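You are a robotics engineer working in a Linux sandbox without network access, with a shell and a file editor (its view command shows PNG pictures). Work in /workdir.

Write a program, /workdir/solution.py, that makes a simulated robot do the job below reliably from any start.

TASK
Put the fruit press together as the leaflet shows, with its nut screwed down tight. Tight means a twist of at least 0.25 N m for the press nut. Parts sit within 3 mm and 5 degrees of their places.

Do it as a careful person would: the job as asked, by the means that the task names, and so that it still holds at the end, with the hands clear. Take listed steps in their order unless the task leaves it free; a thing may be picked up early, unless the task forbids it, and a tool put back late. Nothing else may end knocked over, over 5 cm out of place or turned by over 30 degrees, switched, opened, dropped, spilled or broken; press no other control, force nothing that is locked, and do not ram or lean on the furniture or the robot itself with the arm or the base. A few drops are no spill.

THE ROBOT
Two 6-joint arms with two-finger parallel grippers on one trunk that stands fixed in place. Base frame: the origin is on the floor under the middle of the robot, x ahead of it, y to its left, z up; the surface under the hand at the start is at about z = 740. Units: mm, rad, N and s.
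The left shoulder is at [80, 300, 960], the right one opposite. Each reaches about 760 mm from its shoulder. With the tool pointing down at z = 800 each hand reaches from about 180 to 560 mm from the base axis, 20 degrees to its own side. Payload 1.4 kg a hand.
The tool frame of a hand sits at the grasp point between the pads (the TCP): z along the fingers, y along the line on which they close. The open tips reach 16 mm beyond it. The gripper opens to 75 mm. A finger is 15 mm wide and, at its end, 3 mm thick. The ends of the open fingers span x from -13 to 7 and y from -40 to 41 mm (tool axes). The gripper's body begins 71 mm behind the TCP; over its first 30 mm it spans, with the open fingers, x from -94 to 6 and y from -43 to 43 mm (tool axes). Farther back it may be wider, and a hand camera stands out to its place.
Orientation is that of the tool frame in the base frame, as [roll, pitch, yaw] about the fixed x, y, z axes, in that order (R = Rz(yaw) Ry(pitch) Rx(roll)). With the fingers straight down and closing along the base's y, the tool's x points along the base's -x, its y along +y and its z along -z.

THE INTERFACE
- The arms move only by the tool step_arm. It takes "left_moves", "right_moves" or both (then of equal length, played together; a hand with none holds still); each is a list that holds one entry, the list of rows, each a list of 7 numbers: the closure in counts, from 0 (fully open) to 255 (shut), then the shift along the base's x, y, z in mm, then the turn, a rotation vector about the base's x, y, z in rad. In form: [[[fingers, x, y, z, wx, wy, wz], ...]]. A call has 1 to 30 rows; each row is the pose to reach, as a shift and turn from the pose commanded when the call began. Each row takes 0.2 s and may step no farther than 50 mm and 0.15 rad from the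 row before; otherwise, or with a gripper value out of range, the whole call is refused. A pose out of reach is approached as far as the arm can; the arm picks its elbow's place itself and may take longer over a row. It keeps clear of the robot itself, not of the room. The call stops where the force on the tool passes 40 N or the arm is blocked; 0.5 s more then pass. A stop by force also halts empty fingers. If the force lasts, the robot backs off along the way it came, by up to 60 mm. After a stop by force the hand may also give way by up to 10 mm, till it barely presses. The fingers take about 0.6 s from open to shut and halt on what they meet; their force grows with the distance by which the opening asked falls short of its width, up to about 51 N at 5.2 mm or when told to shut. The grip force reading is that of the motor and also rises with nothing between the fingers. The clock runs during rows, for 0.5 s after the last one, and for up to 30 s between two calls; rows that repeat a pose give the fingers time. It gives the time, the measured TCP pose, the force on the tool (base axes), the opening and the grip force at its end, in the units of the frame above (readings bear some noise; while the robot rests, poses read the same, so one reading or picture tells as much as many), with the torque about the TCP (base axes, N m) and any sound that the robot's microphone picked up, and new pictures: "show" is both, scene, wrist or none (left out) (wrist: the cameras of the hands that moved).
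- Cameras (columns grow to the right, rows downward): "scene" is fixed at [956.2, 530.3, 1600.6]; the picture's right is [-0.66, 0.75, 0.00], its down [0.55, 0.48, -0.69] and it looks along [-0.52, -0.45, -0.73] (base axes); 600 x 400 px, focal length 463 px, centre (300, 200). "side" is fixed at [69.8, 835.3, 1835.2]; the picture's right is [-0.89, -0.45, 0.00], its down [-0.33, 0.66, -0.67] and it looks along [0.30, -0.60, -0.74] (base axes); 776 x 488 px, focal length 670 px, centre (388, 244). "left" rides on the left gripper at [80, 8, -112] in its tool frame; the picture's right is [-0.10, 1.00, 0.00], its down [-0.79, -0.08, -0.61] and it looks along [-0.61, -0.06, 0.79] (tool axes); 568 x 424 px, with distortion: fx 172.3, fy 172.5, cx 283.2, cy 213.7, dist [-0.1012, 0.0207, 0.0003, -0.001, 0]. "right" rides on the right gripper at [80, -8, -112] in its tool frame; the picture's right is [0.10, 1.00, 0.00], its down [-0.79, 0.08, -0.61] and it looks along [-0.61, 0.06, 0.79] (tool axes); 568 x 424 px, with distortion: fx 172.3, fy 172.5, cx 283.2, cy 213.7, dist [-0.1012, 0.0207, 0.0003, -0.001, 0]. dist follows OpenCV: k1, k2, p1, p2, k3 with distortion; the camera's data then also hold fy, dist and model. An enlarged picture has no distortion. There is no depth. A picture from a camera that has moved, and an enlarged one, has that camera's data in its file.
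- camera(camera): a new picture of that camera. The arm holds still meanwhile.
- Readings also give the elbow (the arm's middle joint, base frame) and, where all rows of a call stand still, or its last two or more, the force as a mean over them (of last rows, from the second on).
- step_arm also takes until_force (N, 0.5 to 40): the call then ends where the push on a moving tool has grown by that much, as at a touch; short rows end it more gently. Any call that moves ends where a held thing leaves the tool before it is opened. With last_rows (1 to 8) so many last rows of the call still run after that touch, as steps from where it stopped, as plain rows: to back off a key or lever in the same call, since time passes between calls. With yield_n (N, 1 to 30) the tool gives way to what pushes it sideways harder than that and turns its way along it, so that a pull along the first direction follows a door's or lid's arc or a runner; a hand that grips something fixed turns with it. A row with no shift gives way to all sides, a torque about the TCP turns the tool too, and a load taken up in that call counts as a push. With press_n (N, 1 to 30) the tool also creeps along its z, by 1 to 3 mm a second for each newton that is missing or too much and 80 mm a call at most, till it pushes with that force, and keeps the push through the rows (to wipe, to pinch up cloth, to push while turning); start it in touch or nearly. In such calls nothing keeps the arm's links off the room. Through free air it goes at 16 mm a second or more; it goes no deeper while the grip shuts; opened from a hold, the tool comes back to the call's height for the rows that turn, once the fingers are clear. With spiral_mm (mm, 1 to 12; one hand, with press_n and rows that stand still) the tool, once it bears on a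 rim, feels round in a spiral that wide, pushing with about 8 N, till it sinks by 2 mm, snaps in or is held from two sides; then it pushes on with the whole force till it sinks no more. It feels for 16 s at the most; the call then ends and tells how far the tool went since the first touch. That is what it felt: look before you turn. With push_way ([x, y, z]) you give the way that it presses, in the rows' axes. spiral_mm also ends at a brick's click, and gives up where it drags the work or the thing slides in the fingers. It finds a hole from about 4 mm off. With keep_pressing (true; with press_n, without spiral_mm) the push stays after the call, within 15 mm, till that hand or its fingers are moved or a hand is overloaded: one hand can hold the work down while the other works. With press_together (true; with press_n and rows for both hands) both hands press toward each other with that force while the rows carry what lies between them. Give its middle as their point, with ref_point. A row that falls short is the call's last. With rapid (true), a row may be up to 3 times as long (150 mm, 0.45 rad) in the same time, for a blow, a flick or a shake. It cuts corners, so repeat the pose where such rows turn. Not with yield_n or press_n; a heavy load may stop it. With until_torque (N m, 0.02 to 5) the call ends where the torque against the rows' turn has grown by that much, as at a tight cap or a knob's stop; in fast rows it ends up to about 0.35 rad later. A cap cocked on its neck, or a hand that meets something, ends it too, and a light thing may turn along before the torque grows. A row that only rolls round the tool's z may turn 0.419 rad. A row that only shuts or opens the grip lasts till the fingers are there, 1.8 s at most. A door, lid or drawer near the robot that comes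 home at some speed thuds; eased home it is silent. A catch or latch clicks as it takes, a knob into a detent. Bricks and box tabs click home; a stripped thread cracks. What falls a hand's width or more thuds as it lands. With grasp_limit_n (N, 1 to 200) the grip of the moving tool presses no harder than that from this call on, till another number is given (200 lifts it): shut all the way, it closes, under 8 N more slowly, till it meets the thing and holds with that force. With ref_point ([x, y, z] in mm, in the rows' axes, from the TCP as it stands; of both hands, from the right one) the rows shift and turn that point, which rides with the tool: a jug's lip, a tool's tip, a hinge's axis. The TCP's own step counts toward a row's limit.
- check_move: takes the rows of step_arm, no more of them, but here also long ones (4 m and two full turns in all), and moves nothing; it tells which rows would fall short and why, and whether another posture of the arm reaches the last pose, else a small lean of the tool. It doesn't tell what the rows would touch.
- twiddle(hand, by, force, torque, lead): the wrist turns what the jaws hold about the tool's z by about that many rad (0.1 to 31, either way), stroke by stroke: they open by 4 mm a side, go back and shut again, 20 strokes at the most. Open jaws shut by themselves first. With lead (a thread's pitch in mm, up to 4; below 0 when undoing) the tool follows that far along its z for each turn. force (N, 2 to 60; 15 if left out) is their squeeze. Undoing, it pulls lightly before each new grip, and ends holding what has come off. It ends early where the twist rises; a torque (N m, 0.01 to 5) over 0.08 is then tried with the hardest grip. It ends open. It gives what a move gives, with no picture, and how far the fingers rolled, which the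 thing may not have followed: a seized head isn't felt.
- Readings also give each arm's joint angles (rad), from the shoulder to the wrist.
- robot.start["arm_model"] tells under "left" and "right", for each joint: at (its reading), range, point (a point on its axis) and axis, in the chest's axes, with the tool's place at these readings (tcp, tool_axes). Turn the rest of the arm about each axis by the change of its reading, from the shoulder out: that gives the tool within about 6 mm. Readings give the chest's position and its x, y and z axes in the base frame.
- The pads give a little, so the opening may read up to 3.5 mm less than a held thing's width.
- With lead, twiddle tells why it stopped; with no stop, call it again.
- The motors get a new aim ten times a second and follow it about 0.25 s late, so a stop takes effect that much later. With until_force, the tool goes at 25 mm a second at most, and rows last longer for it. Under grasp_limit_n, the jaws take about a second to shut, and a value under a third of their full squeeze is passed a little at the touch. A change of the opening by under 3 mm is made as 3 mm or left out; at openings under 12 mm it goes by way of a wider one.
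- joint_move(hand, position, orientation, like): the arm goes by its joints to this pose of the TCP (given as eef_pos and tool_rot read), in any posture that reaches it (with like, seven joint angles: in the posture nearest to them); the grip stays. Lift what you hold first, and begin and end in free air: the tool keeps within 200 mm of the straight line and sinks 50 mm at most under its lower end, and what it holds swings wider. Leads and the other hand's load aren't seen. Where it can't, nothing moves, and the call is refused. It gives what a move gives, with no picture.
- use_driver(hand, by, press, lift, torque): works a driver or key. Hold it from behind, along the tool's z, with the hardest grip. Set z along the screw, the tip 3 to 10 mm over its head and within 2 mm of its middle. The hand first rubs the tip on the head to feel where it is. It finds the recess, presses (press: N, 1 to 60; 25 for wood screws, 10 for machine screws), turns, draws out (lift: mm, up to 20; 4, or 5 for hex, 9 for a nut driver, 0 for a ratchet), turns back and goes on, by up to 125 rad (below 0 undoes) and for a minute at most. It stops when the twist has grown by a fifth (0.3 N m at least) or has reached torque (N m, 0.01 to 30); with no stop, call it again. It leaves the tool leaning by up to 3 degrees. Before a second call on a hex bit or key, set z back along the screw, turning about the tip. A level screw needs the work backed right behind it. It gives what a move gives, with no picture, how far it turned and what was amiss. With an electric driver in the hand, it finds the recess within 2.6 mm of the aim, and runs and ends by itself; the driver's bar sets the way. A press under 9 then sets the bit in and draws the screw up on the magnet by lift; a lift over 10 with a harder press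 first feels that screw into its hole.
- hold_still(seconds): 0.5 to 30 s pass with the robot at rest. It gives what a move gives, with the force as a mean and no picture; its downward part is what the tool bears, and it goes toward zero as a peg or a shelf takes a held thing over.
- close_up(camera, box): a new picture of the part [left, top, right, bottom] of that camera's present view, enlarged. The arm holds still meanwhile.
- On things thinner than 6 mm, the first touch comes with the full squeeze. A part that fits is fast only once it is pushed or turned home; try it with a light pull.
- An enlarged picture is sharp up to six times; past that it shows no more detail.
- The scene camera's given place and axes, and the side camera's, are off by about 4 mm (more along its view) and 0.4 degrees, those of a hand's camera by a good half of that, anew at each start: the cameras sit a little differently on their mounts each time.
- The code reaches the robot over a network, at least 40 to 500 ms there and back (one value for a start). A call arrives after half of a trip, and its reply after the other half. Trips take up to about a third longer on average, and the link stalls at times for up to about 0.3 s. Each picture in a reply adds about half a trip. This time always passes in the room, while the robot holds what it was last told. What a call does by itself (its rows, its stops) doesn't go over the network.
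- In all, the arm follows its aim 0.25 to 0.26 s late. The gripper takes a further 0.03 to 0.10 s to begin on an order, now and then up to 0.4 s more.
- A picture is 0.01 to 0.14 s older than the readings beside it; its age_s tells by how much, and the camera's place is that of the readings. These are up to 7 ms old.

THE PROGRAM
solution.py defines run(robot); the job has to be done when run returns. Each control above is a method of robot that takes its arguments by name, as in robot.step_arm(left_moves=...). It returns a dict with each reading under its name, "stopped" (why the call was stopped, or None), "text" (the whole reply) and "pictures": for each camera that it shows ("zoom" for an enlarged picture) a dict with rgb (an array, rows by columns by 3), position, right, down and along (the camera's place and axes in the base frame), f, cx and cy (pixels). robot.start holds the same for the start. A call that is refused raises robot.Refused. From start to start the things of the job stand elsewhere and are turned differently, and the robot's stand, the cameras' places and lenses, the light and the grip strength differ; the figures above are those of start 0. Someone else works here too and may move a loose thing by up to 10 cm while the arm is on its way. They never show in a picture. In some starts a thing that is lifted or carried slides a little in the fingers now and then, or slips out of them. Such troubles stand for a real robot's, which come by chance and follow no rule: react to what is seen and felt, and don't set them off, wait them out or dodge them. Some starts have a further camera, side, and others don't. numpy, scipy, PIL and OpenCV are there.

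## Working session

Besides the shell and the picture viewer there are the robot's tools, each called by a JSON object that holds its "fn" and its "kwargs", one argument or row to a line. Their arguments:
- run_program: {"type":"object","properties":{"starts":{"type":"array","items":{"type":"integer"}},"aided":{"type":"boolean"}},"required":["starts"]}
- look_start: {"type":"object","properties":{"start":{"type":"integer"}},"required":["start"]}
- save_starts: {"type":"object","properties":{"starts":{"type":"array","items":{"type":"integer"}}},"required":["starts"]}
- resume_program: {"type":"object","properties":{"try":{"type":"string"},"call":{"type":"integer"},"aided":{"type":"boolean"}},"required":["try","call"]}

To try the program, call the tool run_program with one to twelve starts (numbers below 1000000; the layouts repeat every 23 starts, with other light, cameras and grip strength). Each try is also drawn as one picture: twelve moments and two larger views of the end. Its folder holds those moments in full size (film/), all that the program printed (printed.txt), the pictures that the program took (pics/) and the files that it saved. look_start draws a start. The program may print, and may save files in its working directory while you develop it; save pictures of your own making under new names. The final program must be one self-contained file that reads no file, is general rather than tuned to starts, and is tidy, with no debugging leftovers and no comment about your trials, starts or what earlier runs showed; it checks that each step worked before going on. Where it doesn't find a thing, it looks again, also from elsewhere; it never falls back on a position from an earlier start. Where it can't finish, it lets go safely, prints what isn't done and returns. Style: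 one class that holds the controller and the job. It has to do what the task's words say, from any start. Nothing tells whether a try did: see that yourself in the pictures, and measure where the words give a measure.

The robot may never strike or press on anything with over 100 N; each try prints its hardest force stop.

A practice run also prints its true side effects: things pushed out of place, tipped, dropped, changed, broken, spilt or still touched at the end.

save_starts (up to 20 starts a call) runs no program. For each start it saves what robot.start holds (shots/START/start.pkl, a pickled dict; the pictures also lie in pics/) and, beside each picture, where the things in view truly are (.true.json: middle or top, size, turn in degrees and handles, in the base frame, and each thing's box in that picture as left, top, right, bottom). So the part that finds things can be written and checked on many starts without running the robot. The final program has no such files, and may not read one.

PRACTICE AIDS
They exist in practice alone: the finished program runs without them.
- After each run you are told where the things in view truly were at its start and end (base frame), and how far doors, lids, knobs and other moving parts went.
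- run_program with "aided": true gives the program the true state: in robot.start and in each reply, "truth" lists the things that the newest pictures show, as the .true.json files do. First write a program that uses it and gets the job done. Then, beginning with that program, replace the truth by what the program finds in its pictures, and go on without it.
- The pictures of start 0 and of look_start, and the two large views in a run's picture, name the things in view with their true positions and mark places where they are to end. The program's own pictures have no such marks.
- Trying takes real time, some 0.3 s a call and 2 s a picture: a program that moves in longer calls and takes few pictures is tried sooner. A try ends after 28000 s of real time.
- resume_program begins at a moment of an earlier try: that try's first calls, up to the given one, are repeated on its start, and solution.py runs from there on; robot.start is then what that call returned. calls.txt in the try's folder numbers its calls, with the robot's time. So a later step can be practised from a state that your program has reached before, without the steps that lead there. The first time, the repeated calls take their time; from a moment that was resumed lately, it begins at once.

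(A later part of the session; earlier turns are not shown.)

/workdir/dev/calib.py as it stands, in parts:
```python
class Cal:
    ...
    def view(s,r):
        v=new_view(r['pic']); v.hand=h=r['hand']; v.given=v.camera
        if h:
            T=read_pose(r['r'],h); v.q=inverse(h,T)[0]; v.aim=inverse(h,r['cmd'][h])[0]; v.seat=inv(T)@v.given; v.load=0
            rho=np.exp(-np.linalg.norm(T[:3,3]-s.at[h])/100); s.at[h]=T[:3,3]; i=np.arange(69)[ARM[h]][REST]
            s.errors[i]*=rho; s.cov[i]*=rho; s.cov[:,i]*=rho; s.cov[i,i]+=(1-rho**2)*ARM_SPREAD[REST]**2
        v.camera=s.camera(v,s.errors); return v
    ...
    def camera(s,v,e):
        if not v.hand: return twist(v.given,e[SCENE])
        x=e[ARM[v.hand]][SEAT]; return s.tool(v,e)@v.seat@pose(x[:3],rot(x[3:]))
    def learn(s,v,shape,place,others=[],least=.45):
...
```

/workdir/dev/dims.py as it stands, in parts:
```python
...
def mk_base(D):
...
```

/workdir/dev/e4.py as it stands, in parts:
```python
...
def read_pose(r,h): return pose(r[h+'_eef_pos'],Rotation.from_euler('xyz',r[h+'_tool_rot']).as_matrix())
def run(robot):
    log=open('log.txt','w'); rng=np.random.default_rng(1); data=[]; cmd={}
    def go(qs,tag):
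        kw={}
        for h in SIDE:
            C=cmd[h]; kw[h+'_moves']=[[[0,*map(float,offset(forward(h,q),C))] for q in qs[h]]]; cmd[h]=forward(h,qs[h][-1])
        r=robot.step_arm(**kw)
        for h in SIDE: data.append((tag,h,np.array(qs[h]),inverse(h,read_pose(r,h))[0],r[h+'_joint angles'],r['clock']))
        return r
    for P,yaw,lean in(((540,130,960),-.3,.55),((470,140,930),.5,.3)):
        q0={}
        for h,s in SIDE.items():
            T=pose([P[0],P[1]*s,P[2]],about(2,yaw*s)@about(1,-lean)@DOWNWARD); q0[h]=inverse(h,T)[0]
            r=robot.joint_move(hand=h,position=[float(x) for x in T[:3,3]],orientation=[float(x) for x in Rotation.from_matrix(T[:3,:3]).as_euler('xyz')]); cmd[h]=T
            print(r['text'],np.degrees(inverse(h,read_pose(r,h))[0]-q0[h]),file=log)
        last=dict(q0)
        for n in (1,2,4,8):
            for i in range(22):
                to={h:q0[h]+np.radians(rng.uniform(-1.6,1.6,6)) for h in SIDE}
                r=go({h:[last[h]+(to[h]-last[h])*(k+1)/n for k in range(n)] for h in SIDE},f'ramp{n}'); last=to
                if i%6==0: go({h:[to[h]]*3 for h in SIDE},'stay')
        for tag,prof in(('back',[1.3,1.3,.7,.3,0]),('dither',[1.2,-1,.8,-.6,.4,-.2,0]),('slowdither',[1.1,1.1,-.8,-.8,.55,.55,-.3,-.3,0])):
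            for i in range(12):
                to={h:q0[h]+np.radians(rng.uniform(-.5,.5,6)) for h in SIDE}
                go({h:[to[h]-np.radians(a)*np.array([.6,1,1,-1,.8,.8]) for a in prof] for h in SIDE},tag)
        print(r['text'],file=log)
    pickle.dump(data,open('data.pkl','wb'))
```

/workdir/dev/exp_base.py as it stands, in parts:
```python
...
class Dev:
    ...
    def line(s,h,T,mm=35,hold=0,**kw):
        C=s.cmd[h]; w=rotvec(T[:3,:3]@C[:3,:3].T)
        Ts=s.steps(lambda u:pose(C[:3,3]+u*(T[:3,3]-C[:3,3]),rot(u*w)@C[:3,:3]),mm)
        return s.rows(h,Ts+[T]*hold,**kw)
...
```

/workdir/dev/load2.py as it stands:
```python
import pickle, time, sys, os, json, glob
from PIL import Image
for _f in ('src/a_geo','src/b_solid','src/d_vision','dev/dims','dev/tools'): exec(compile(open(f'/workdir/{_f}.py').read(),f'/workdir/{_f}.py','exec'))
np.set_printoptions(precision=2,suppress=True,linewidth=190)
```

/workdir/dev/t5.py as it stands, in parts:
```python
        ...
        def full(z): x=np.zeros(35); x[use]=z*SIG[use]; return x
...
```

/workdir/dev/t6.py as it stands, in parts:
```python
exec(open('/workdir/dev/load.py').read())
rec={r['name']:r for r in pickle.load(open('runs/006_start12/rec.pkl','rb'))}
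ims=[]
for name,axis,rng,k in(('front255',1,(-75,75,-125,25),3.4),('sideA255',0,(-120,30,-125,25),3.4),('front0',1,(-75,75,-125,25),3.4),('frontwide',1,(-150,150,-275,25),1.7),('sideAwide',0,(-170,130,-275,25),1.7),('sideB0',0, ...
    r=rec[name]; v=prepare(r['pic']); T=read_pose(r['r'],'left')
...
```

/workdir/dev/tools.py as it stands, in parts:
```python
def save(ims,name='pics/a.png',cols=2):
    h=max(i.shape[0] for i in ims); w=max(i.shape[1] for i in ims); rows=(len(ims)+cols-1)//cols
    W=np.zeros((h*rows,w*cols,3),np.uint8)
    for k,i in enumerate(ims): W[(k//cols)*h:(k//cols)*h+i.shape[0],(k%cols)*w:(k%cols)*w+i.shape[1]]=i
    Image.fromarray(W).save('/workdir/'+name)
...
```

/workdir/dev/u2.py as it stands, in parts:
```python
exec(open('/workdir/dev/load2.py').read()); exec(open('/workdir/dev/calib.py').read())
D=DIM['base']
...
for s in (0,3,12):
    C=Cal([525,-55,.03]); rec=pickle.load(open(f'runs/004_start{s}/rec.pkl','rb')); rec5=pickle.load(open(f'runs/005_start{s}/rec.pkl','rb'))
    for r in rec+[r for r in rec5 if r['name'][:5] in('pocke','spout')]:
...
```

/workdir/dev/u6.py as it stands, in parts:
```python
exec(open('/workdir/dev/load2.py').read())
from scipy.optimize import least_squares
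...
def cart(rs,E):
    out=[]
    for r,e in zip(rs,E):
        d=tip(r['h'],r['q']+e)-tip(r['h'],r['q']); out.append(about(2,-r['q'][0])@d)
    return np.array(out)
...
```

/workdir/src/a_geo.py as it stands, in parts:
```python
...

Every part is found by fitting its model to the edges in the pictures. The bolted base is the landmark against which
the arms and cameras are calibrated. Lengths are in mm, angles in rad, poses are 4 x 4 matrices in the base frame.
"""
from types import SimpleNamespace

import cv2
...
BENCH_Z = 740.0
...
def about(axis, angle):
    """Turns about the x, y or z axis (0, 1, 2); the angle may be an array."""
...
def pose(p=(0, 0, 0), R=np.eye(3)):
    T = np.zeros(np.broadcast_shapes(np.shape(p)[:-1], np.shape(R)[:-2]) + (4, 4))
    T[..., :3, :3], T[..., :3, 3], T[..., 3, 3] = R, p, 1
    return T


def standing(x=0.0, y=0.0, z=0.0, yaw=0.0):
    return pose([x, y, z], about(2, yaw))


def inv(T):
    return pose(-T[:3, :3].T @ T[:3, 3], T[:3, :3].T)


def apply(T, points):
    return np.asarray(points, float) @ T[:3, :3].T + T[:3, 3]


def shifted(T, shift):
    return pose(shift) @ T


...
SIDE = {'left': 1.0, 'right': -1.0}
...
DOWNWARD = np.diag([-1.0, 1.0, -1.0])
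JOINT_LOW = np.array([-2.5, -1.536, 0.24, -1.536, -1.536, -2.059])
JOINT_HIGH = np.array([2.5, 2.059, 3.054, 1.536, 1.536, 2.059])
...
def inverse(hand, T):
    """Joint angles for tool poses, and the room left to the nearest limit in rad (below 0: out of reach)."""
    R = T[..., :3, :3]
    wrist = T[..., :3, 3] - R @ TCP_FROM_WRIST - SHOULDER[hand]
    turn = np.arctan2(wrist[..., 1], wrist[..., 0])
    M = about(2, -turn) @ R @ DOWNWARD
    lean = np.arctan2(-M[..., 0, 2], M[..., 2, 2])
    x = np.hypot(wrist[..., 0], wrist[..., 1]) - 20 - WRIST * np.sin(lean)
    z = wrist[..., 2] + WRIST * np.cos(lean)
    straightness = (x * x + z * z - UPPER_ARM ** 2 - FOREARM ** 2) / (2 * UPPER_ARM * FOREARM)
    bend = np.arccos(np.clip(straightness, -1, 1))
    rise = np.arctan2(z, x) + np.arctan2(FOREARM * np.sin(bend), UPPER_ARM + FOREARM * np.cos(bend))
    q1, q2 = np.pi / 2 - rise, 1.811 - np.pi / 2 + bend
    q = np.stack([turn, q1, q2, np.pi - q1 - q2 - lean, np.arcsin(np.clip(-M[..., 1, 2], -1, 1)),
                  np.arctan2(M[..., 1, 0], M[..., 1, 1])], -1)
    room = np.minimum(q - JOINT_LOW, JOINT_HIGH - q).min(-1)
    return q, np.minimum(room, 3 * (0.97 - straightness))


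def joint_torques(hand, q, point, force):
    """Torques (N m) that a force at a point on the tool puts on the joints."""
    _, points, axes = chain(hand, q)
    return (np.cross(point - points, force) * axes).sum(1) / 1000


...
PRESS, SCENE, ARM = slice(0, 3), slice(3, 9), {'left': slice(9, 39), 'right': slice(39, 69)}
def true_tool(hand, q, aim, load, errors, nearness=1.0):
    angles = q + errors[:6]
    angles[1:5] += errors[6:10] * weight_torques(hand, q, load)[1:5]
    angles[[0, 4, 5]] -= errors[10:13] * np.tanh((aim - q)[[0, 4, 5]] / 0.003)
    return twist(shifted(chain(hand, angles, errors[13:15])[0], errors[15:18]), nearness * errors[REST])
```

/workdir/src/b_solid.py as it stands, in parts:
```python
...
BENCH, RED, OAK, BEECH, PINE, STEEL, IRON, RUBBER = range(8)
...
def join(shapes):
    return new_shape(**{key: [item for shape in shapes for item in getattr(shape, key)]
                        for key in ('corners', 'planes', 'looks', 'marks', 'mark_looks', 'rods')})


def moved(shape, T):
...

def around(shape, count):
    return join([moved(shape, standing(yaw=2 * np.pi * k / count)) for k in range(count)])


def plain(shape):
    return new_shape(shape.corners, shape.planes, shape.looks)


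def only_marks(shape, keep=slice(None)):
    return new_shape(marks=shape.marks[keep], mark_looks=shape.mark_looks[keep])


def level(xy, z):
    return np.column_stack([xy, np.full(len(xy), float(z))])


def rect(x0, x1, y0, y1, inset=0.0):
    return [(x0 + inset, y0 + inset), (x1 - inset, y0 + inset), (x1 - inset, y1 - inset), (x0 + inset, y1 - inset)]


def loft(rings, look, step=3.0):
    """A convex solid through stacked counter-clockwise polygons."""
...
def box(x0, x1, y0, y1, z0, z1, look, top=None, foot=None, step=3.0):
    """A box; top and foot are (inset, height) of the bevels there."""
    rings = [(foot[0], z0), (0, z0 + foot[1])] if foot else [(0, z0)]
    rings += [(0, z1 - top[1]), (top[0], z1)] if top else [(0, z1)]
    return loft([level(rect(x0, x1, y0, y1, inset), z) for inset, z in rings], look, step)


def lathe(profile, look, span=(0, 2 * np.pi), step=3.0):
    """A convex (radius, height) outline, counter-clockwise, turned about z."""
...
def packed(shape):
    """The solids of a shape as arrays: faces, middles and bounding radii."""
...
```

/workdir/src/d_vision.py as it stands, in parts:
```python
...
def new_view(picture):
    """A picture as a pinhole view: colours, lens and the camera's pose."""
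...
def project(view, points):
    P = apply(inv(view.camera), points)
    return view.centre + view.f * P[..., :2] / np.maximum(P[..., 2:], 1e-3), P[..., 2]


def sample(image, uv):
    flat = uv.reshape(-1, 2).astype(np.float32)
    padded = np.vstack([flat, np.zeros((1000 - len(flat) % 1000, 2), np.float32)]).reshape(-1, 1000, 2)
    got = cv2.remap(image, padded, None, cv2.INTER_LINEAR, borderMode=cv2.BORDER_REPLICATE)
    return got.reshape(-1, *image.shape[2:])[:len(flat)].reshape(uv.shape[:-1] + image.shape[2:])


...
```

```bash
cd /workdir && cat >> dev/u6.py <<'E'
print('-----')
for tags in(('ramp1','ramp2'),('ramp4','ramp8')):
    rs=[r for r in R if r['tag'] in tags]; av=lambda r,a,b:(r[a]+r[b])/2
    X=np.degrees([r['aim']-av(r,'q0','p0') for r in rs]); Y=np.degrees([r['aim']-av(r,'q','p') for r in rs]); L0=np.degrees([r['aim0']-av(r,'q0','p0') for r in rs])
    W=np.array([.45,.85,.7,.7,.55,.65])
    for name,F in(('tanh',np.tanh(X/W)),('tanh+lin',np.hstack([np.tanh(X/W),X])),('+L0',np.hstack([np.tanh(X/W),X,L0]))):
        F=np.hstack([F,np.ones((len(F),1))]); C=np.linalg.lstsq(F,Y,rcond=None)[0]; E=Y-F@C
        print(tags,name,E.std(0),cart(rs,np.radians(E)).std(0))
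        if name!='+L0': print(C.T)
    print(np.corrcoef(E.T))
E
python dev/u6.py | sed -n '/-----/,$p'
```

```text
-----
('ramp1', 'ramp2') tanh [0.1  0.17 0.32 0.24 0.13 0.13] [1.14 0.8  1.47]
[[ 0.24 -0.01 -0.    0.01 -0.    0.    0.  ]
 [-0.    0.93 -0.02  0.02  0.01 -0.   -0.02]
 [ 0.01 -0.05  0.41 -0.06  0.02 -0.02 -0.13]
 [ 0.02  0.06  0.    0.27  0.   -0.    0.03]
 [ 0.01 -0.    0.   -0.01  0.3   0.    0.  ]
 [ 0.01  0.    0.01 -0.    0.01  0.34  0.01]]
('ramp1', 'ramp2') tanh+lin [0.1  0.16 0.32 0.23 0.12 0.13] [1.13 0.78 1.44]
[[ 0.26  0.01  0.01 -0.04 -0.01 -0.   -0.02 -0.01 -0.01  0.03  0.    0.    0.  ]
 [ 0.    0.76 -0.07 -0.01 -0.01 -0.03 -0.01  0.12  0.03  0.01  0.02  0.01 -0.02]
 [ 0.04 -0.07  0.42 -0.06  0.09 -0.03 -0.02  0.01 -0.01 -0.   -0.05  0.   -0.13]
 [ 0.01  0.09 -0.03  0.2  -0.07 -0.04  0.01 -0.02  0.02  0.05  0.05  0.03  0.03]
 [ 0.01 -0.02  0.04 -0.02  0.33 -0.02  0.    0.01 -0.03  0.01 -0.02  0.02  0.  ]
 [-0.01 -0.01  0.03  0.04  0.05  0.34  0.01  0.01 -0.02 -0.03 -0.03  0.01  0.01]]
('ramp1', 'ramp2') +L0 [0.1  0.16 0.31 0.23 0.12 0.12] [1.11 0.75 1.4 ]
[[ 1.    0.15 -0.19  0.15 -0.48 -0.35]
 [ 0.15  1.   -0.55  0.48 -0.14 -0.09]
 [-0.19 -0.55  1.   -0.73  0.08  0.04]
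 [ 0.15  0.48 -0.73  1.   -0.04 -0.06]
 [-0.48 -0.14  0.08 -0.04  1.    0.27]
 [-0.35 -0.09  0.04 -0.06  0.27  1.  ]]
('ramp4', 'ramp8') tanh [0.08 0.16 0.27 0.22 0.13 0.12] [1.07 0.64 1.21]
[[ 0.22  0.01  0.01 -0.   -0.01  0.    0.01]
 [ 0.01  0.81  0.04  0.02 -0.01  0.01 -0.04]
 [-0.04 -0.07  0.24 -0.06  0.03 -0.04 -0.13]
 [ 0.05  0.04  0.04  0.25 -0.02  0.01  0.03]
 [-0.   -0.02 -0.01  0.01  0.33 -0.   -0.  ]
 [ 0.03 -0.02 -0.01 -0.    0.01  0.34  0.01]]
('ramp4', 'ramp8') tanh+lin [0.08 0.16 0.27 0.22 0.13 0.12] [1.04 0.63 1.2 ]
[[ 0.23  0.03  0.03  0.   -0.01 -0.01 -0.   -0.02 -0.01 -0.   -0.    0.01  0.01]
 [ 0.04  0.78  0.01  0.04 -0.    0.02 -0.02  0.02  0.01 -0.01 -0.01 -0.   -0.05]
 [-0.06 -0.08  0.22 -0.05  0.04 -0.02  0.02  0.01  0.01 -0.01 -0.01 -0.01 -0.13]
 [ 0.07  0.    0.08  0.06 -0.03  0.   -0.02  0.02 -0.02  0.12  0.    0.01  0.03]
 [-0.03  0.01 -0.01 -0.02  0.27  0.01  0.02 -0.02 -0.    0.02  0.04 -0.01  0.  ]
 [ 0.03  0.02  0.03 -0.08  0.03  0.25 -0.01 -0.03 -0.02  0.05 -0.02  0.06  0.01]]
('ramp4', 'ramp8') +L0 [0.08 0.15 0.27 0.21 0.13 0.12] [1.03 0.61 1.18]
[[ 1.    0.1  -0.05  0.01 -0.54 -0.31]
 [ 0.1   1.   -0.59  0.54 -0.02 -0.06]
 [-0.05 -0.59  1.   -0.7  -0.03 -0.05]
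 [ 0.01  0.54 -0.7   1.    0.02  0.05]
 [-0.54 -0.02 -0.03  0.02  1.    0.35]
 [-0.31 -0.06 -0.05  0.05  0.35  1.  ]]
```

```bash
cd /workdir && df -h . | tail -1; ls runs/005_start0/pics | head -6; cat > dev/u7.py <<'E'
exec(open('/workdir/dev/load2.py').read())
ims=[]
for s in range(20):
    st=pickle.load(open(f'shots/{s}/start.pkl','rb'))
    v=new_view(st['pictures']['side' if st['pictures']['side']['position'][0]<700 else 'scene'])
    y,x=np.meshgrid(np.linspace(600,-600,312),np.linspace(1050,200,221)); P=np.stack([x,y,np.full(x.shape,741)],-1)
    if s in(5,11): P=P@about(2,np.radians(45)).T
    im=(255*(sample(v.rgb,project(v,P)[0])/255)**.7).astype(np.uint8).copy()
    for X in(520,720,820): cv2.line(im,(0,int((1050-X)*.26)),(8,int((1050-X)*.26)),(255,255,0)); cv2.circle(im,(int(650*.26),int((1050-X)*.26)),2,(0,255,255),-1)
    cv2.putText(im,str(s),(3,14),0,.5,(255,255,0)); ims.append(im)
save(ims,'pics/c2_h.png',5)
E
python dev/u7.py
```

```text
/dev/vda        252G  3.4G   78G   5% /
000_left.json
000_left.png
000_right.json
000_right.png
000_scene.json
000_scene.png
```

View /workdir/pics/c2_h.png

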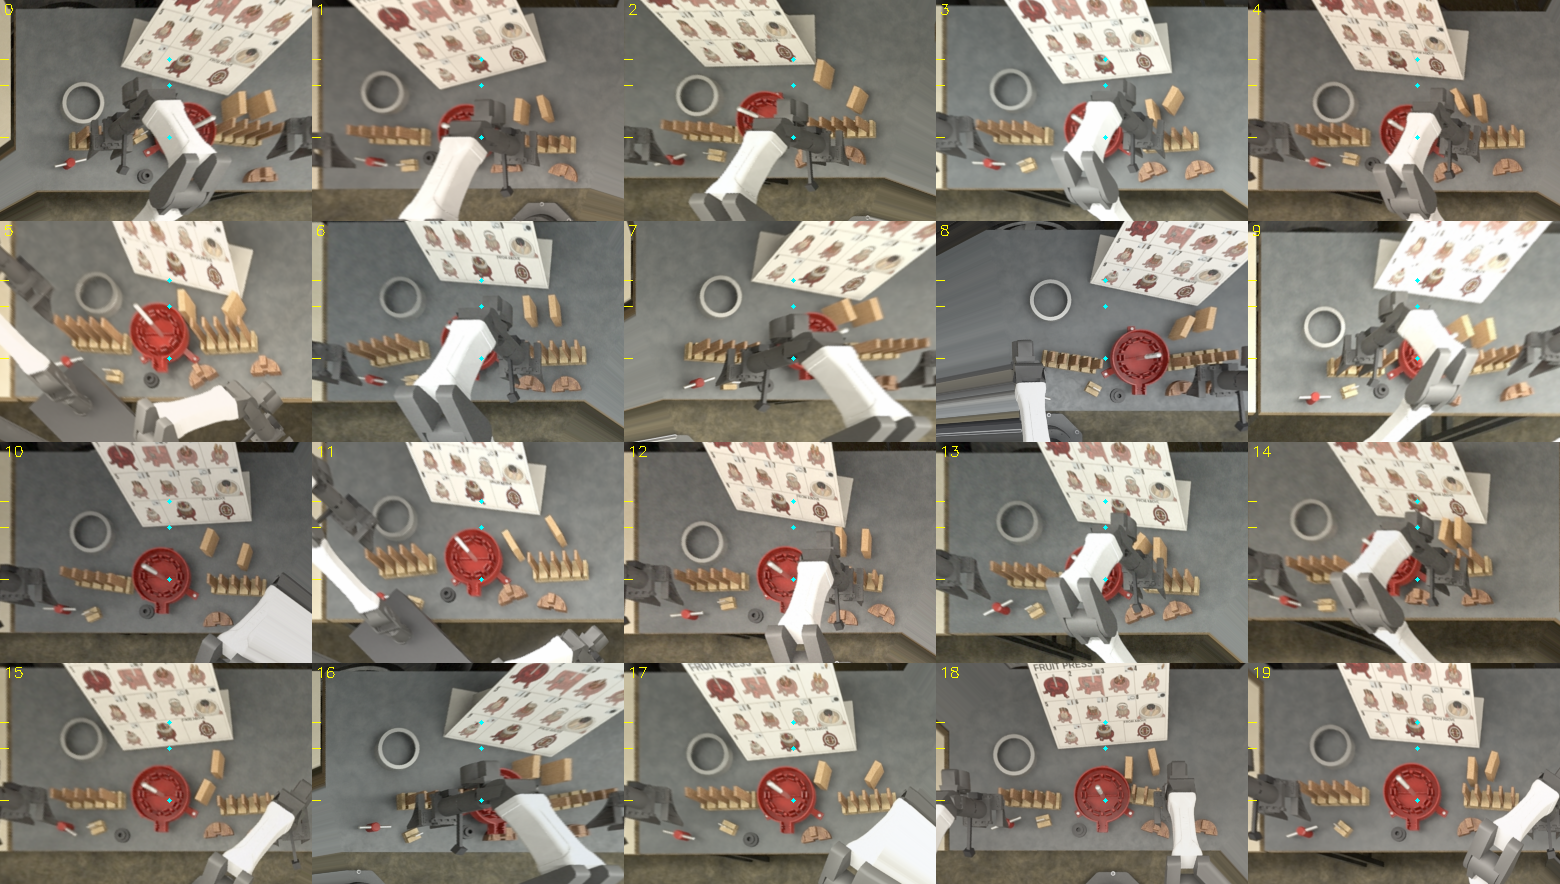

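```bash
cd /workdir && cat > dev/u8.py <<'E'
exec(open('/workdir/dev/load2.py').read()); exec(open('/workdir/dev/calib.py').read())
S=mk_base(DIM['base']); s=12
C=Cal([525,-55,.03])
for r in pickle.load(open(f'runs/004_start{s}/rec.pkl','rb')):
    if 'grip' in r['name'] or 'wide' in r['name'] or 'side' in r['name']: continue
    v=C.view(r); C.learn(v,S,C.press)
rec={r['name']:r for r in pickle.load(open('runs/006_start12/rec.pkl','rb'))}
ims=[]
for name,axis,rng,k in(('front255',1,(-75,75,-125,25),3.4),('sideA255',0,(-120,30,-125,25),3.4),('front0',1,(-75,75,-125,25),3.4),('frontwide',1,(-150,150,-275,25),1.7),('sideAwide',0,(-170,130,-275,25),1.7),('sideB0',0,(-120,30,-125,25),3.4)):
    r=rec[name]; v=C.view(r); q=inverse('left',read_pose(r['r'],'left'))[0]; T=true_tool('left',q,inverse('left',r['cmd']['left'])[0],0,C.errors[ARM['left']],0)
    print(name,apply(inv(T),v.camera[:3,3]))
    a,z=np.meshgrid(np.arange(rng[0],rng[1],1/k),np.arange(rng[2],rng[3],1/k)); P=np.zeros(a.shape+(3,)); P[...,axis]=a; P[...,2]=z
    if axis==1: P[...,0]=-20
    im=sample(v.rgb,project(v,apply(T,P))[0]); im=(255*(im/255)**.5).astype(np.uint8)[:510,:510].copy()
    st=20 if k>2 else 40
    for x in range(-160,160,st):
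        for y in range(-280,30,st):
            c=(int((x-rng[0])*k),int((y-rng[2])*k)); cv2.circle(im,c,1,(255,0,0) if x==0 or y==0 else (0,255,255),-1)
        cv2.putText(im,str(x),(int((x-rng[0])*k)-10,10),0,.35,(255,255,0))
    for y in range(-280,30,st): cv2.putText(im,str(y),(0,int((y-rng[2])*k)+3),0,.35,(255,255,0))
    ims.append(im)
save(ims,'pics/c2_i.png',3)
E
python dev/u8.py
```

```text
front255 [-963.11  -36.3  -122.95]
sideA255 [ -43.23  963.65 -119.31]
front0 [-962.91  -39.   -125.6 ]
frontwide [-962.91  -39.   -125.6 ]
sideAwide [ -43.29  963.71 -118.44]
sideB0 [  35.34 -956.17  -97.7 ]
```

View /workdir/pics/c2_i.png

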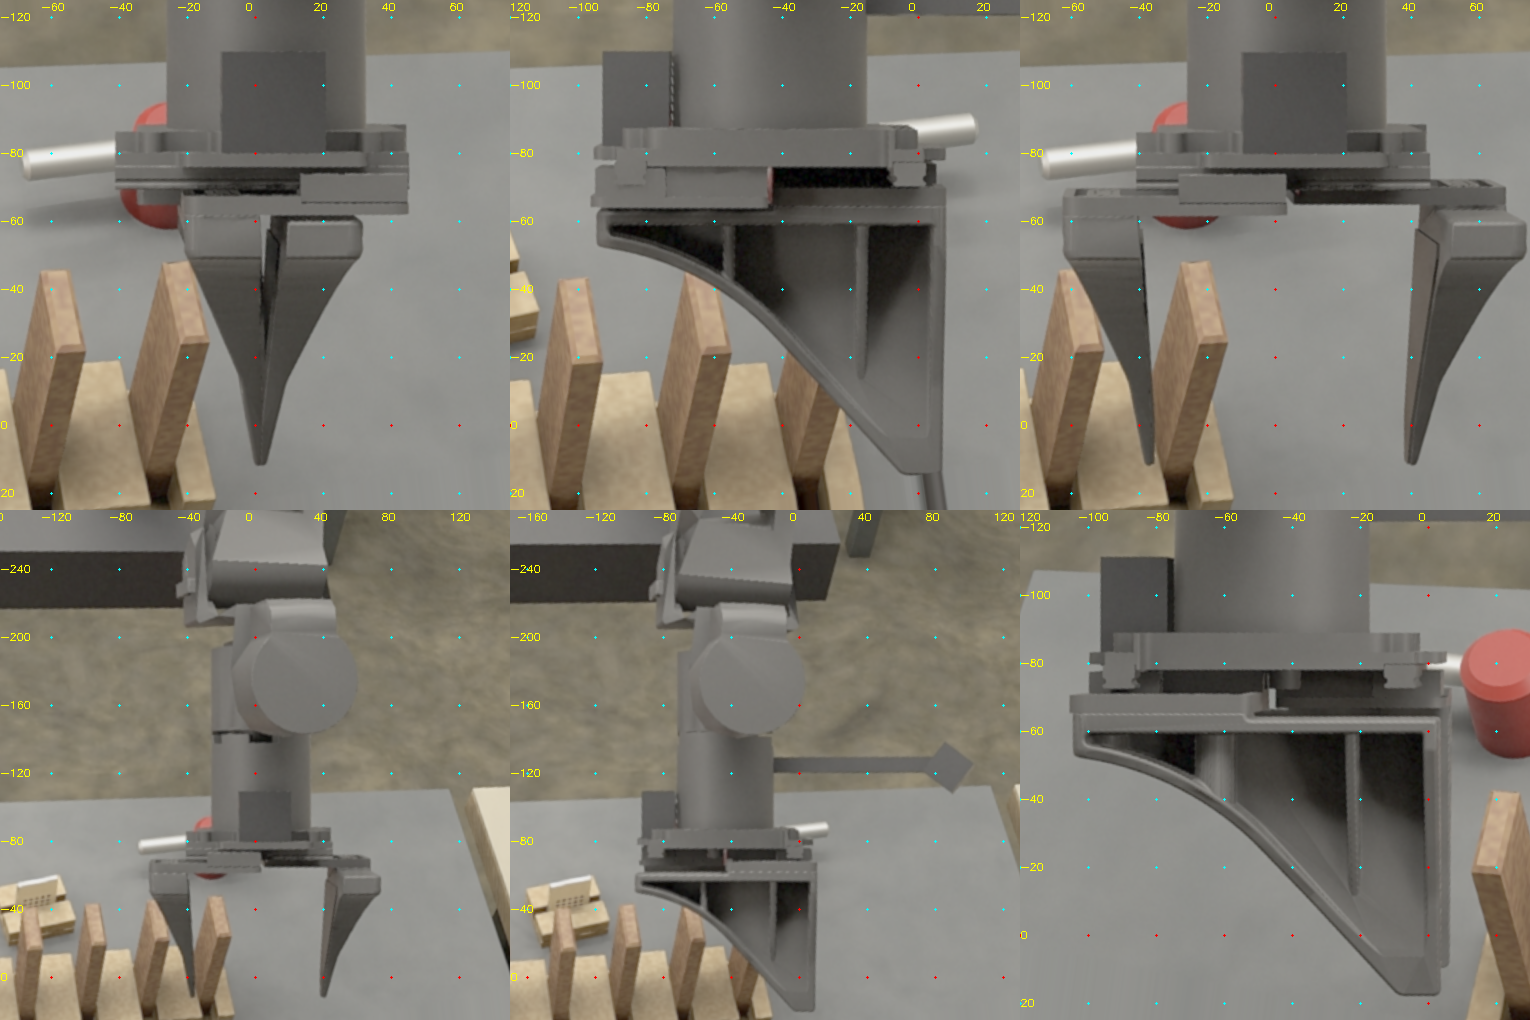

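```bash
cd /workdir/src && cat > c_parts.py <<'E'


# ------------------------------------------------------------------------------------------------------- parts
# A part's origin lies under its middle, on what it stands on. The base's x points away from its spout.

FLOOR, WALL_TOP, SPINDLE_TOP = 46.1, 66.7, 166.5
PLATE_TOP = FLOOR + 22
BLOCK_TOP = PLATE_TOP + 66
STAVE_TOP = FLOOR + 100
RACK_SLOTS = 42.0 * np.arange(-2, 3)


def drum(radius, z0, z1, look=BENCH):
    return plain(lathe([(0, z0), (radius, z0), (radius, z1), (0, z1)], look))


def base_shape():
    wall = lathe([(95.2, FLOOR), (98.5, 42.3), (100.5, 42.3), (102.33, 66.1), (98.1, 66.1)], RED, (-2.977, 2.977), 4)
    outer = (wall.marks[:, 0, 2] > 60) | (np.hypot(*wall.marks[:, 0, :2].T) > 100)
    pocket = join([box(57.87, 61.91, -11, 11, FLOOR, WALL_TOP, RED), box(72.42, 77.56, -11, 11, FLOOR, WALL_TOP, RED)])
    divider = loft([level([(65.6, -3.5), (74.05, -6.1), (74.05, 6.1), (65.6, 3.5)], z) for z in (FLOOR, 66.9)], RED)
    foot = box(95, 126.1, -13.6, 13.6, 0, 6.4, RED)
    half = join([box(-135.3, -98, 15.73, 19.44, FLOOR, 66, RED), box(-112.95, -109.05, 11, 15.73, FLOOR, 65.1, RED),
                 box(-121.8, -117.85, 11, 15.73, FLOOR, 65.1, RED), box(-2, 2, 8.9, 58, FLOOR, 54.2, RED)])
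    return join([plain(wall), only_marks(wall, outer), drum(100, 42.3, FLOOR, RED), half, mirrored(half),
                 box(-135.3, -95, -19.3, 19.3, 42.3, FLOOR, RED),
                 around(join([moved(pocket, standing(yaw=np.pi / 10)), divider]), 10),
                 around(join([plain(foot), only_marks(foot, foot.marks[:, 0, 0] > 110)]), 3), drum(8.16, FLOOR, 100.7, RED),
                 lathe([(0, 100.7), (8.16, 100.7), (8.16, 164.1), (4.4, SPINDLE_TOP), (0, SPINDLE_TOP)], STEEL)])


def plate_shape():
    angles = np.arccos(3 / 56) * np.linspace(-1, 1, 31)
    arc = list(56.1 * np.column_stack([np.cos(angles), np.sin(angles)]))

    def slab(outline, step=np.inf):
        return loft([level(outline, 0), level(outline, 22)], OAK, step)

    side = join([slab([(3, 10), (55, 10)] + arc[18::2]), box(5, 28, 39.1, 46.1, 22, 29.7, OAK, top=(2, 2))])
    return join([only_marks(slab(arc + [(3.1, 9.9), (9.8, 9.9), (9.8, -9.9), (3.1, -9.9)], 3.0)), side, mirrored(side),
                 slab([(9.8, -10), (55, -10), (56, 0), (55, 10), (9.8, 10)]), box(16, 49.8, -12.1, 12.1, 22, 42, OAK)])


def rack_shape():
    ends = zip([-101.8, *(RACK_SLOTS + 5.9)], [*(RACK_SLOTS - 5.9), 101.8])
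    return join([box(-101.8, 101.8, -30, 30, 0, 7, PINE, step=4)] + [box(a, b, -30, 30, 7, 27.4, PINE) for a, b in ends])


def holder_shape():
    return join([box(-20.7, 20.7, -25, 25, 0, 7, PINE), around(box(2.9, 20.7, -25, 25, 7, 17.5, PINE), 2)])


def hoop_shape():
    lip = lathe([(63, 20), (79.5, 20), (79.5, 23), (63, 23)], STEEL, step=5)
    shown = (lip.marks[:, 0, 2] > 22) | (np.hypot(*lip.marks[:, 0, :2].T) < 64)
    return join([plain(lip), only_marks(lip, shown), plain(lathe([(76.5, 0), (79.5, 0), (79.5, 20), (76.5, 20)], STEEL))])


def collar_shape():
    return join([lathe([(8.73, 0), (18.05, 0), (18.05, 16), (8.73, 16)], IRON),
                 lathe([(17, 0), (28.05, 0), (28.05, 8.9), (17, 8.9)], IRON)])


def nut_shape():
    bar = moved(lathe([(0, 14), (3.5, 14), (3.5, 60), (0, 60)], STEEL, step=5), pose([0, 0, 30], about(1, np.pi / 2)))
    return join([lathe([(0, 0), (17, 0), (17, 36.6), (13, 40.8), (0, 40.8)], RED, step=2), around(bar, 2)])


def kind(shape, turns, solid=None, mass=0.0, grips=(), approach=()):
    """A kind of part. turns: how often it looks alike in a full turn. solid: what stands in the hand's way. grips:
    (yaw of the closing line, width, places of the pads, heights of the fingertips). approach: the stops (aside along
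    its x, height) on the way into its place; the last one is where it first meets its guides."""
    solid = solid or plain(shape)
    skin = np.vstack([shape.marks[:, 0]] + solid.corners)
    skin = skin[np.unique((skin / 9).round(), axis=0, return_index=True)[1]]
    return SimpleNamespace(shape=shape, turns=turns, solid=solid, skin=skin, mass=mass, grips=grips, approach=approach,
                           middle=(skin.min(0) + skin.max(0)) / 2, size=np.linalg.norm(np.ptp(skin, axis=0)) / 2)


def along_y(*ys):
    return [(0, y) for y in ys]


BASE = kind(base_shape(), 1, join([drum(103, 0, 68), drum(8.3, 68, SPINDLE_TOP), box(-136, -95, -20, 20, 0, 66.5, RED)]))
RACK = kind(rack_shape(), 2, box(-102, 102, -30, 30, 0, 28, PINE))
HOLDER = kind(holder_shape(), 2, box(-21, 21, -25, 25, 0, 18, PINE))
STRAINER = kind(box(-1.6, 1.6, -14.9, 14.9, 0, 36, STEEL, step=2), 2, mass=0.02,
                grips=[(0, 3, along_y(-4, 0, 4), [23.5])], approach=[(0, 34), (0, 24)])
PLATE = kind(plate_shape(), 1, mass=0.08, approach=[(12, 40), (0, 25)],
             grips=[(np.pi / 2, 24, [(x, 0) for x in (24, 28, 33, 38, 42)], [25, 29]),
                    (0, 34, [(33, y) for y in (-8, -4, 0, 4, 8)], [25, 29])])
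BLOCK = kind(box(-12, 12, -40.1, 40.1, 0, 66, BEECH), 2, mass=0.09, approach=[(8, 34), (3, 14), (0.5, 11)],
             grips=[(0, 24, along_y(-31, -27, -22, -12, 0, 12, 22, 27, 31), [42, 48])])
STAVE = kind(box(-5.05, 5.05, -16.5, 16.5, 0, 100, OAK, top=(1.8, 2), foot=(1.8, 2)), 2, mass=0.025,
             grips=[(0, 10, along_y(-6, -3, 0, 3, 6), [76, 80])], approach=[(0, 38), (0, 25)])
HOOP = kind(hoop_shape(), 36, mass=0.35, grips=[(0, 18, [(70.5, 0)], [4, 8])], approach=[(0, 36), (0, 25)])
COLLAR = kind(collar_shape(), 24, join([drum(28, 0, 9), drum(18, 9, 16)]), 0.2,
              grips=[(0, 56, along_y(-3, 0, 3), [0.8])], approach=[(0, 48), (0, 37)])
NUT = kind(nut_shape(), 2, join([drum(17, 0, 41), box(-60, 60, -5, 5, 25, 35, STEEL)]), 0.25,
           grips=[(np.pi / 2, 34, [(0, 0)], [14])], approach=[(0, 30), (0, 20)])
LEAFLET_ZONE = loft([level(rect(190, 500, -320, 230), 0), level(rect(350, 400, -320, 230), 250)], BENCH, np.inf)

# The leaflet's steps: each part and its place on the base.
STAVE_ANGLES = np.radians([18, -18, 54, -54, -90, 90, 126, -126, 162, -162])
STEPS = ([('strainer', STRAINER, standing(-115.4, 0, FLOOR))]
         + [('half plate', PLATE, standing(0, 0, FLOOR, yaw)) for yaw in (0, np.pi)]
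         + [('block', BLOCK, standing(yaw=yaw) @ standing(25.5, 0, PLATE_TOP)) for yaw in (np.pi / 2, -np.pi / 2)]
         + [('stave', STAVE, standing(yaw=yaw) @ standing(67.2, 0, FLOOR)) for yaw in STAVE_ANGLES]
         + [('hoop', HOOP, standing(z=STAVE_TOP - 20)), ('collar', COLLAR, standing(z=BLOCK_TOP)),
            ('nut', NUT, standing(z=BLOCK_TOP + 16))])


# ----------------------------------------------------------------------------------------------------- gripper

# A finger's sections in the tool frame: z, back x, front x, inner y and outer y (from the pad's face).
FINGER = np.array([(16, -7.4, 5.8, 0.4, 2.2), (10, -9.6, 6.5, 0, 3.4), (-2, -20.5, 5.4, 0.2, 5.9),
                   (-20, -36.1, 7.8, 1.3, 8.8), (-42, -57.6, 6.6, 3.0, 19.5), (-60, -94, 7, 3, 25)])
PAD, FINGERTIP = np.array([-2.0, 0, 9]), np.array([(-6, 0, 16), (6.5, 0, 16)])


@cache
def gripper_shape(opening):
    rings = [level(rect(back, front, opening / 2 + inner, opening / 2 + outer), z) for z, back, front, inner, outer in FINGER]
    finger = join([loft([rings[i + 1], rings[i]], RUBBER, 2.0) for i in range(len(rings) - 1)])
    finger = join([plain(finger), only_marks(finger, (np.abs(finger.marks[:, 1, 2]) > 0.1) & (finger.marks[:, 0, 2] > -30))])
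    return join([finger, mirrored(finger), plain(box(-94, 8, -64, 64, -88, -57, RUBBER))])


@cache
def gripper_balls(opening):
    """Balls (x, y, z, radius) that fill the gripper and its camera."""
    balls = []
    for z in (14.7, 11.5, 8, 4, 0, -4, -8.5, -13, -18, -24, -31, -39, -49):
        radius = np.interp(-z, [-16, 9, 25, 36, 46], [2.4, 7, 13, 18, 25]) / 2
        back = np.interp(-z, [-16, 4, 20, 34, 41, 49], [-6, -20, -35, -50, -60, -90])
        xs = np.linspace(7 - radius, back + 1.3 * radius, int((7 - back) / max(3.5, 1.3 * radius)) + 1)
        balls += [(x, side * (opening / 2 + radius), z, radius) for x in xs for side in (1, -1)]
    balls += [(x, y, -73, 14) for x in (-83, -63, -44, -24, -4) for y in (-33, -11, 11, 33)]
    balls += [(-44, 0, -100, 32), (-44, 0, -130, 32), (-82, 0, -97, 17), (86, 0, -118, 20)]
    return np.array(balls + [(x, 0, -121, 9) for x in range(-10, 70, 14)])


def clearance(centres, radii, obstacles, far=30.0):
    """For each set of balls (sets x balls x 3), its least distance to the bench and to the (solid, pose) pairs."""
    least = np.minimum((centres[..., 2] - BENCH_Z - radii).min(1), far)
    for solid, T in obstacles:
        faces, middles, sizes = packed(solid)
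        local = (centres - T[:3, 3]) @ T[:3, :3]
        reach = (np.linalg.norm(middles - middles.mean(0), axis=1) + sizes).max()
        sets, balls = np.nonzero(np.linalg.norm(local - middles.mean(0), axis=2) < reach + radii + far)
        if len(sets):
            beyond = (local[sets, balls] @ faces[..., :3].reshape(-1, 3).T).reshape(len(sets), *faces.shape[:2])
            np.minimum.at(least, sets, (beyond - faces[..., 3]).max(2).min(1) - radii[balls])
    return least


def tool_turn(yaw, lean):
    """The tool pointing down, leaned forward about its closing line, then turned about the vertical."""
    return about(2, yaw) @ about(1, -np.asarray(lean)) @ DOWNWARD


def grips_on(part):
    """All tool poses (in the part's frame) to grip it with, their widths, and how little each is liked."""
    tools, widths, costs = [], [], []
    for closing, width, places, heights in part.grips:
        for yaw, lean, xy, height in product((closing - np.pi / 2, closing + np.pi / 2), np.radians(range(-40, 61, 5)),
                                             places, heights):
            R = tool_turn(yaw, lean)
            tools.append(pose(np.r_[xy - (R @ PAD)[:2], height - (FINGERTIP @ R.T)[:, 2].min()], R))
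            widths.append(width)
            costs.append(0.8 * lean ** 2 + 0.01 * np.linalg.norm(xy - np.mean(places, 0)) + 0.04 * (height - heights[0]))
    return np.array(tools), np.array(widths), np.array(costs)
E
python - <<'E'
s=open('a_geo.py').read()
s=s.replace("from types import SimpleNamespace\n","from functools import cache\nfrom itertools import product\nfrom types import SimpleNamespace\n")
s=s.replace("JOINT_LOW = np.array([-2.5, -1.536, 0.24,","JOINT_LOW = np.array([-2.5, -1.536, 0.5,")
s=s.replace('''    """Joint angles for tool poses, and the room left to the nearest limit in rad (below 0: out of reach)."""''','''    """Joint angles for tool poses; a pose out of reach gives a stretched arm."""''')
i=s.index("    q = np.stack([turn, q1"); j=s.index("def joint_torques")
s=s[:i]+'''    return np.stack([turn, q1, q2, np.pi - q1 - q2 - lean, np.arcsin(np.clip(-M[..., 1, 2], -1, 1)),
                     np.arctan2(M[..., 1, 0], M[..., 1, 1])], -1)


'''+s[j:]
open('a_geo.py','w').write(s)
s=open('b_solid.py').read()
s=s.replace('''def around(shape, count):''','''def mirrored(shape):
    return moved(shape, np.diag([1.0, -1.0, 1.0, 1.0]))


def around(shape, count):''')
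open('b_solid.py','w').write(s)
E
cd .. && sed -i "s#'src/b_solid',#'src/b_solid','src/c_parts',#" dev/load2.py && cat > dev/u9.py <<'E'
exec(open('/workdir/dev/load2.py').read())
def room(q): return np.minimum(q-JOINT_LOW,JOINT_HIGH-q).min(-1)
def rate(h,T,widths,obst,lifts):
    q=inverse(h,T); r=room(q)
    for l in lifts: r=np.minimum(r,room(inverse(h,shifted(T,l))))
    c=np.full(len(T),-99.)
    for w in np.unique(widths):
        i=np.nonzero((r>.03)&(widths==w))[0]
        if len(i):
            B=gripper_balls(w); c[i]=clearance(np.einsum('nab,kb->nka',T[i,:3,:3],B[:,:3])+T[i,None,:3,3],B[:,3],obst)
    return r,c
for s in map(int,sys.argv[1].split(',')):
    th=json.load(open(f'shots/{s}/pics/000_scene.true.json'))['things']
    def truth(name): return [standing(*t['centre'][:2],t['foot_top_z'][0],np.radians(t['yaw'])) for t in th if t['name']==name]
    B={5:standing(445,370,740,.785),11:standing(445,370,740,.785),2:standing(570,50,740,0)}.get(s,standing(520,-50,740,0))
    W=[[BASE,B]]+[[STAVE,T] for T in truth('oak stave')]+[[PLATE,T@standing(yaw=np.pi/2)@standing(-29.5)] for T in truth('half plate')]+[[BLOCK,T] for T in truth('press block')]+[[HOOP,T] for T in truth('steel hoop')]+[[COLLAR,T] for T in truth('thrust collar')]
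    st=truth('oak stave'); W+=[[RACK,shifted(st[i],[0,0,-8])] for i in (2,7)]+[[NUT,B@standing(-125,400,0,1.57)],[STRAINER,B@standing(-90,260,8,.2)]]
    done=[]; print('start',s)
    for name,K,place in STEPS:
        G,wd,cost=grips_on(K); best=[]; t=time.time()
        for w in W:
            if w[0] is not K or any(w is d for d in done): continue
            obst=[(k.solid,T) for k,T in (x for x in W if x is not w)]
            for h in SIDE:
                def side(T0,turns,extra,lifts):
                    T=np.concatenate([T0@standing(yaw=2*np.pi*k/turns)@G for k in range(turns)]); r,c=rate(h,T,np.tile(wd+extra,turns),obst,lifts)
                    sc=np.where((r>.03)&(c>-3),np.minimum(r/.2,1)+np.minimum(c/4,1),-99).reshape(turns,-1); k=sc.argmax(0); n=np.arange(len(G))
                    return sc.max(0),r.reshape(turns,-1)[k,n],c.reshape(turns,-1)[k,n]
                a=side(w[1],K.turns,12,[[0,0,30]]); b=side(B@place,K.turns if K is not NUT else 24,5,[[0,0,K.approach[0][1]]]); tot=a[0]+b[0]-cost; i=tot.argmax()
                best.append((tot[i],w,h,np.degrees(np.arctan2(-G[i,2,0],-G[i,2,2])),apply(G[i],PAD),wd[i],a[1][i],a[2][i],b[1][i],b[2][i],a[0].max(),b[0].max()))
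        x=max(best,key=lambda b:b[0]); done.append(x[1]); 
        if x[0]<3.3 or len(sys.argv)>2: print('  %-10s %.2f'%(name,x[0]),x[2],x[1][1][:2,3].round(),'lean %.0f'%x[3],x[4].round(),x[5],'pick room %.2f clr %.1f place room %.2f clr %.1f  best %.1f %.1f'%x[6:],'%.1fs'%(time.time()-t))
        x[1][1]=B@place
E
python dev/u9.py 0 all; python dev/u9.py 5
```

```text
start 0
  strainer   3.78 left [430. 210.] lean 10 [ 0.  0. 32.] 3 pick room 0.79 clr 13.4 place room 0.35 clr 3.2  best 2.0 1.8 0.1s
  half plate 3.03 right [ 346. -369.] lean -20 [33. -8. 33.] 34 pick room 0.65 clr 25.2 place room 0.19 clr 1.0  best 2.0 1.3 0.4s
  half plate -97.09 right [364. -97.] lean 15 [33. -4. 34.] 34 pick room 0.99 clr 4.5 place room -0.12 clr -99.0  best 2.0 2.0 0.3s
  block      3.47 right [ 625. -346.] lean 30 [ 0. 31. 52.] 24 pick room 0.78 clr 11.6 place room 0.75 clr 5.3  best 2.0 2.0 0.5s
  block      3.26 right [ 621. -247.] lean 30 [ 0. 27. 58.] 24 pick room 0.83 clr 9.9 place room 0.84 clr 4.0  best 2.0 2.0 0.3s
  stave      3.39 left [504. 329.] lean 50 [ 0.  0. 87.] 10 pick room 0.77 clr 13.7 place room 0.27 clr 4.7  best 2.0 2.0 0.6s
  stave      3.61 right [ 530. -174.] lean 40 [ 0.  0. 87.] 10 pick room 1.22 clr 15.8 place room 0.20 clr 5.2  best 2.0 2.0 0.7s
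  stave      3.71 left [504. 287.] lean 30 [ 0.  6. 86.] 10 pick room 1.15 clr 16.8 place room 0.20 clr 6.8  best 2.0 2.0 0.7s
  stave      3.82 right [ 526. -216.] lean 25 [ 0.  3. 86.] 10 pick room 0.92 clr 16.6 place room 0.40 clr 4.6  best 2.0 2.0 0.7s
  stave      3.95 right [ 522. -257.] lean 15 [ 0.  0. 85.] 10 pick room 0.64 clr 17.6 place room 0.31 clr 7.3  best 2.0 2.0 0.8s
  stave      3.85 left [504. 245.] lean 25 [ 0.  0. 86.] 10 pick room 0.98 clr 17.4 place room 0.20 clr 9.3  best 2.0 2.0 0.7s
  stave      3.84 right [ 518. -299.] lean 20 [ 0. -6. 85.] 10 pick room 0.80 clr 17.7 place room 0.24 clr 4.2  best 2.0 2.0 0.7s
  stave      3.89 right [ 513. -341.] lean 15 [ 0. -6. 85.] 10 pick room 0.66 clr 30.0 place room 0.29 clr 4.1  best 2.0 2.0 0.7s
  stave      3.70 left [504. 203.] lean 35 [ 0.  0. 87.] 10 pick room 1.13 clr 16.0 place room 0.25 clr 4.0  best 2.0 2.0 0.4s
  stave      3.82 left [504. 161.] lean 25 [ 0.  3. 86.] 10 pick room 0.93 clr 30.0 place room 0.23 clr 4.1  best 2.0 2.0 0.3s
  hoop       3.59 left [645. 303.] lean 25 [70.  0. 14.] 18 pick room 0.27 clr 4.2 place room 0.19 clr 3.2  best 2.0 1.9 0.5s
  collar     2.94 right [372.  59.] lean -25 [ 0. -3.  9.] 56 pick room 0.40 clr 1.0 place room 0.18 clr 4.8  best 1.3 2.0 1.9s
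  nut        3.70 left [395. 350.] lean 35 [ 0.  0. 25.] 34 pick room 0.43 clr 14.2 place room 0.27 clr 11.0  best 2.0 2.0 0.3s
start 5
  half plate -97.36 left [620.  17.] lean 25 [38.  0. 39.] 24 pick room -0.26 clr -99.0 place room 0.96 clr 4.6  best 2.0 2.0 0.1s
  block      3.06 left [703. 260.] lean 40 [ 0. 31. 59.] 24 pick room 0.46 clr 4.8 place room 0.75 clr 14.2  best 2.0 2.0 0.6s
  block      1.06 left [580. 386.] lean 20 [  0. -31.  57.] 24 pick room 0.08 clr 23.7 place room 0.66 clr -2.7  best 2.0 2.0 0.3s
  stave      2.91 left [635. 172.] lean 55 [ 0. -6. 91.] 10 pick room 0.18 clr 14.6 place room 0.48 clr 3.8  best 2.0 2.0 0.5s
  stave      -97.01 left [666. 144.] lean 5 [ 0.  0. 84.] 10 pick room -0.26 clr -99.0 place room 0.45 clr 5.0  best -99.0 2.0 0.1s
  collar     3.19 left [292. 318.] lean -0 [0. 0. 8.] 56 pick room 0.45 clr 0.8 place room 0.21 clr 4.5  best 1.3 2.0 3.1s
```

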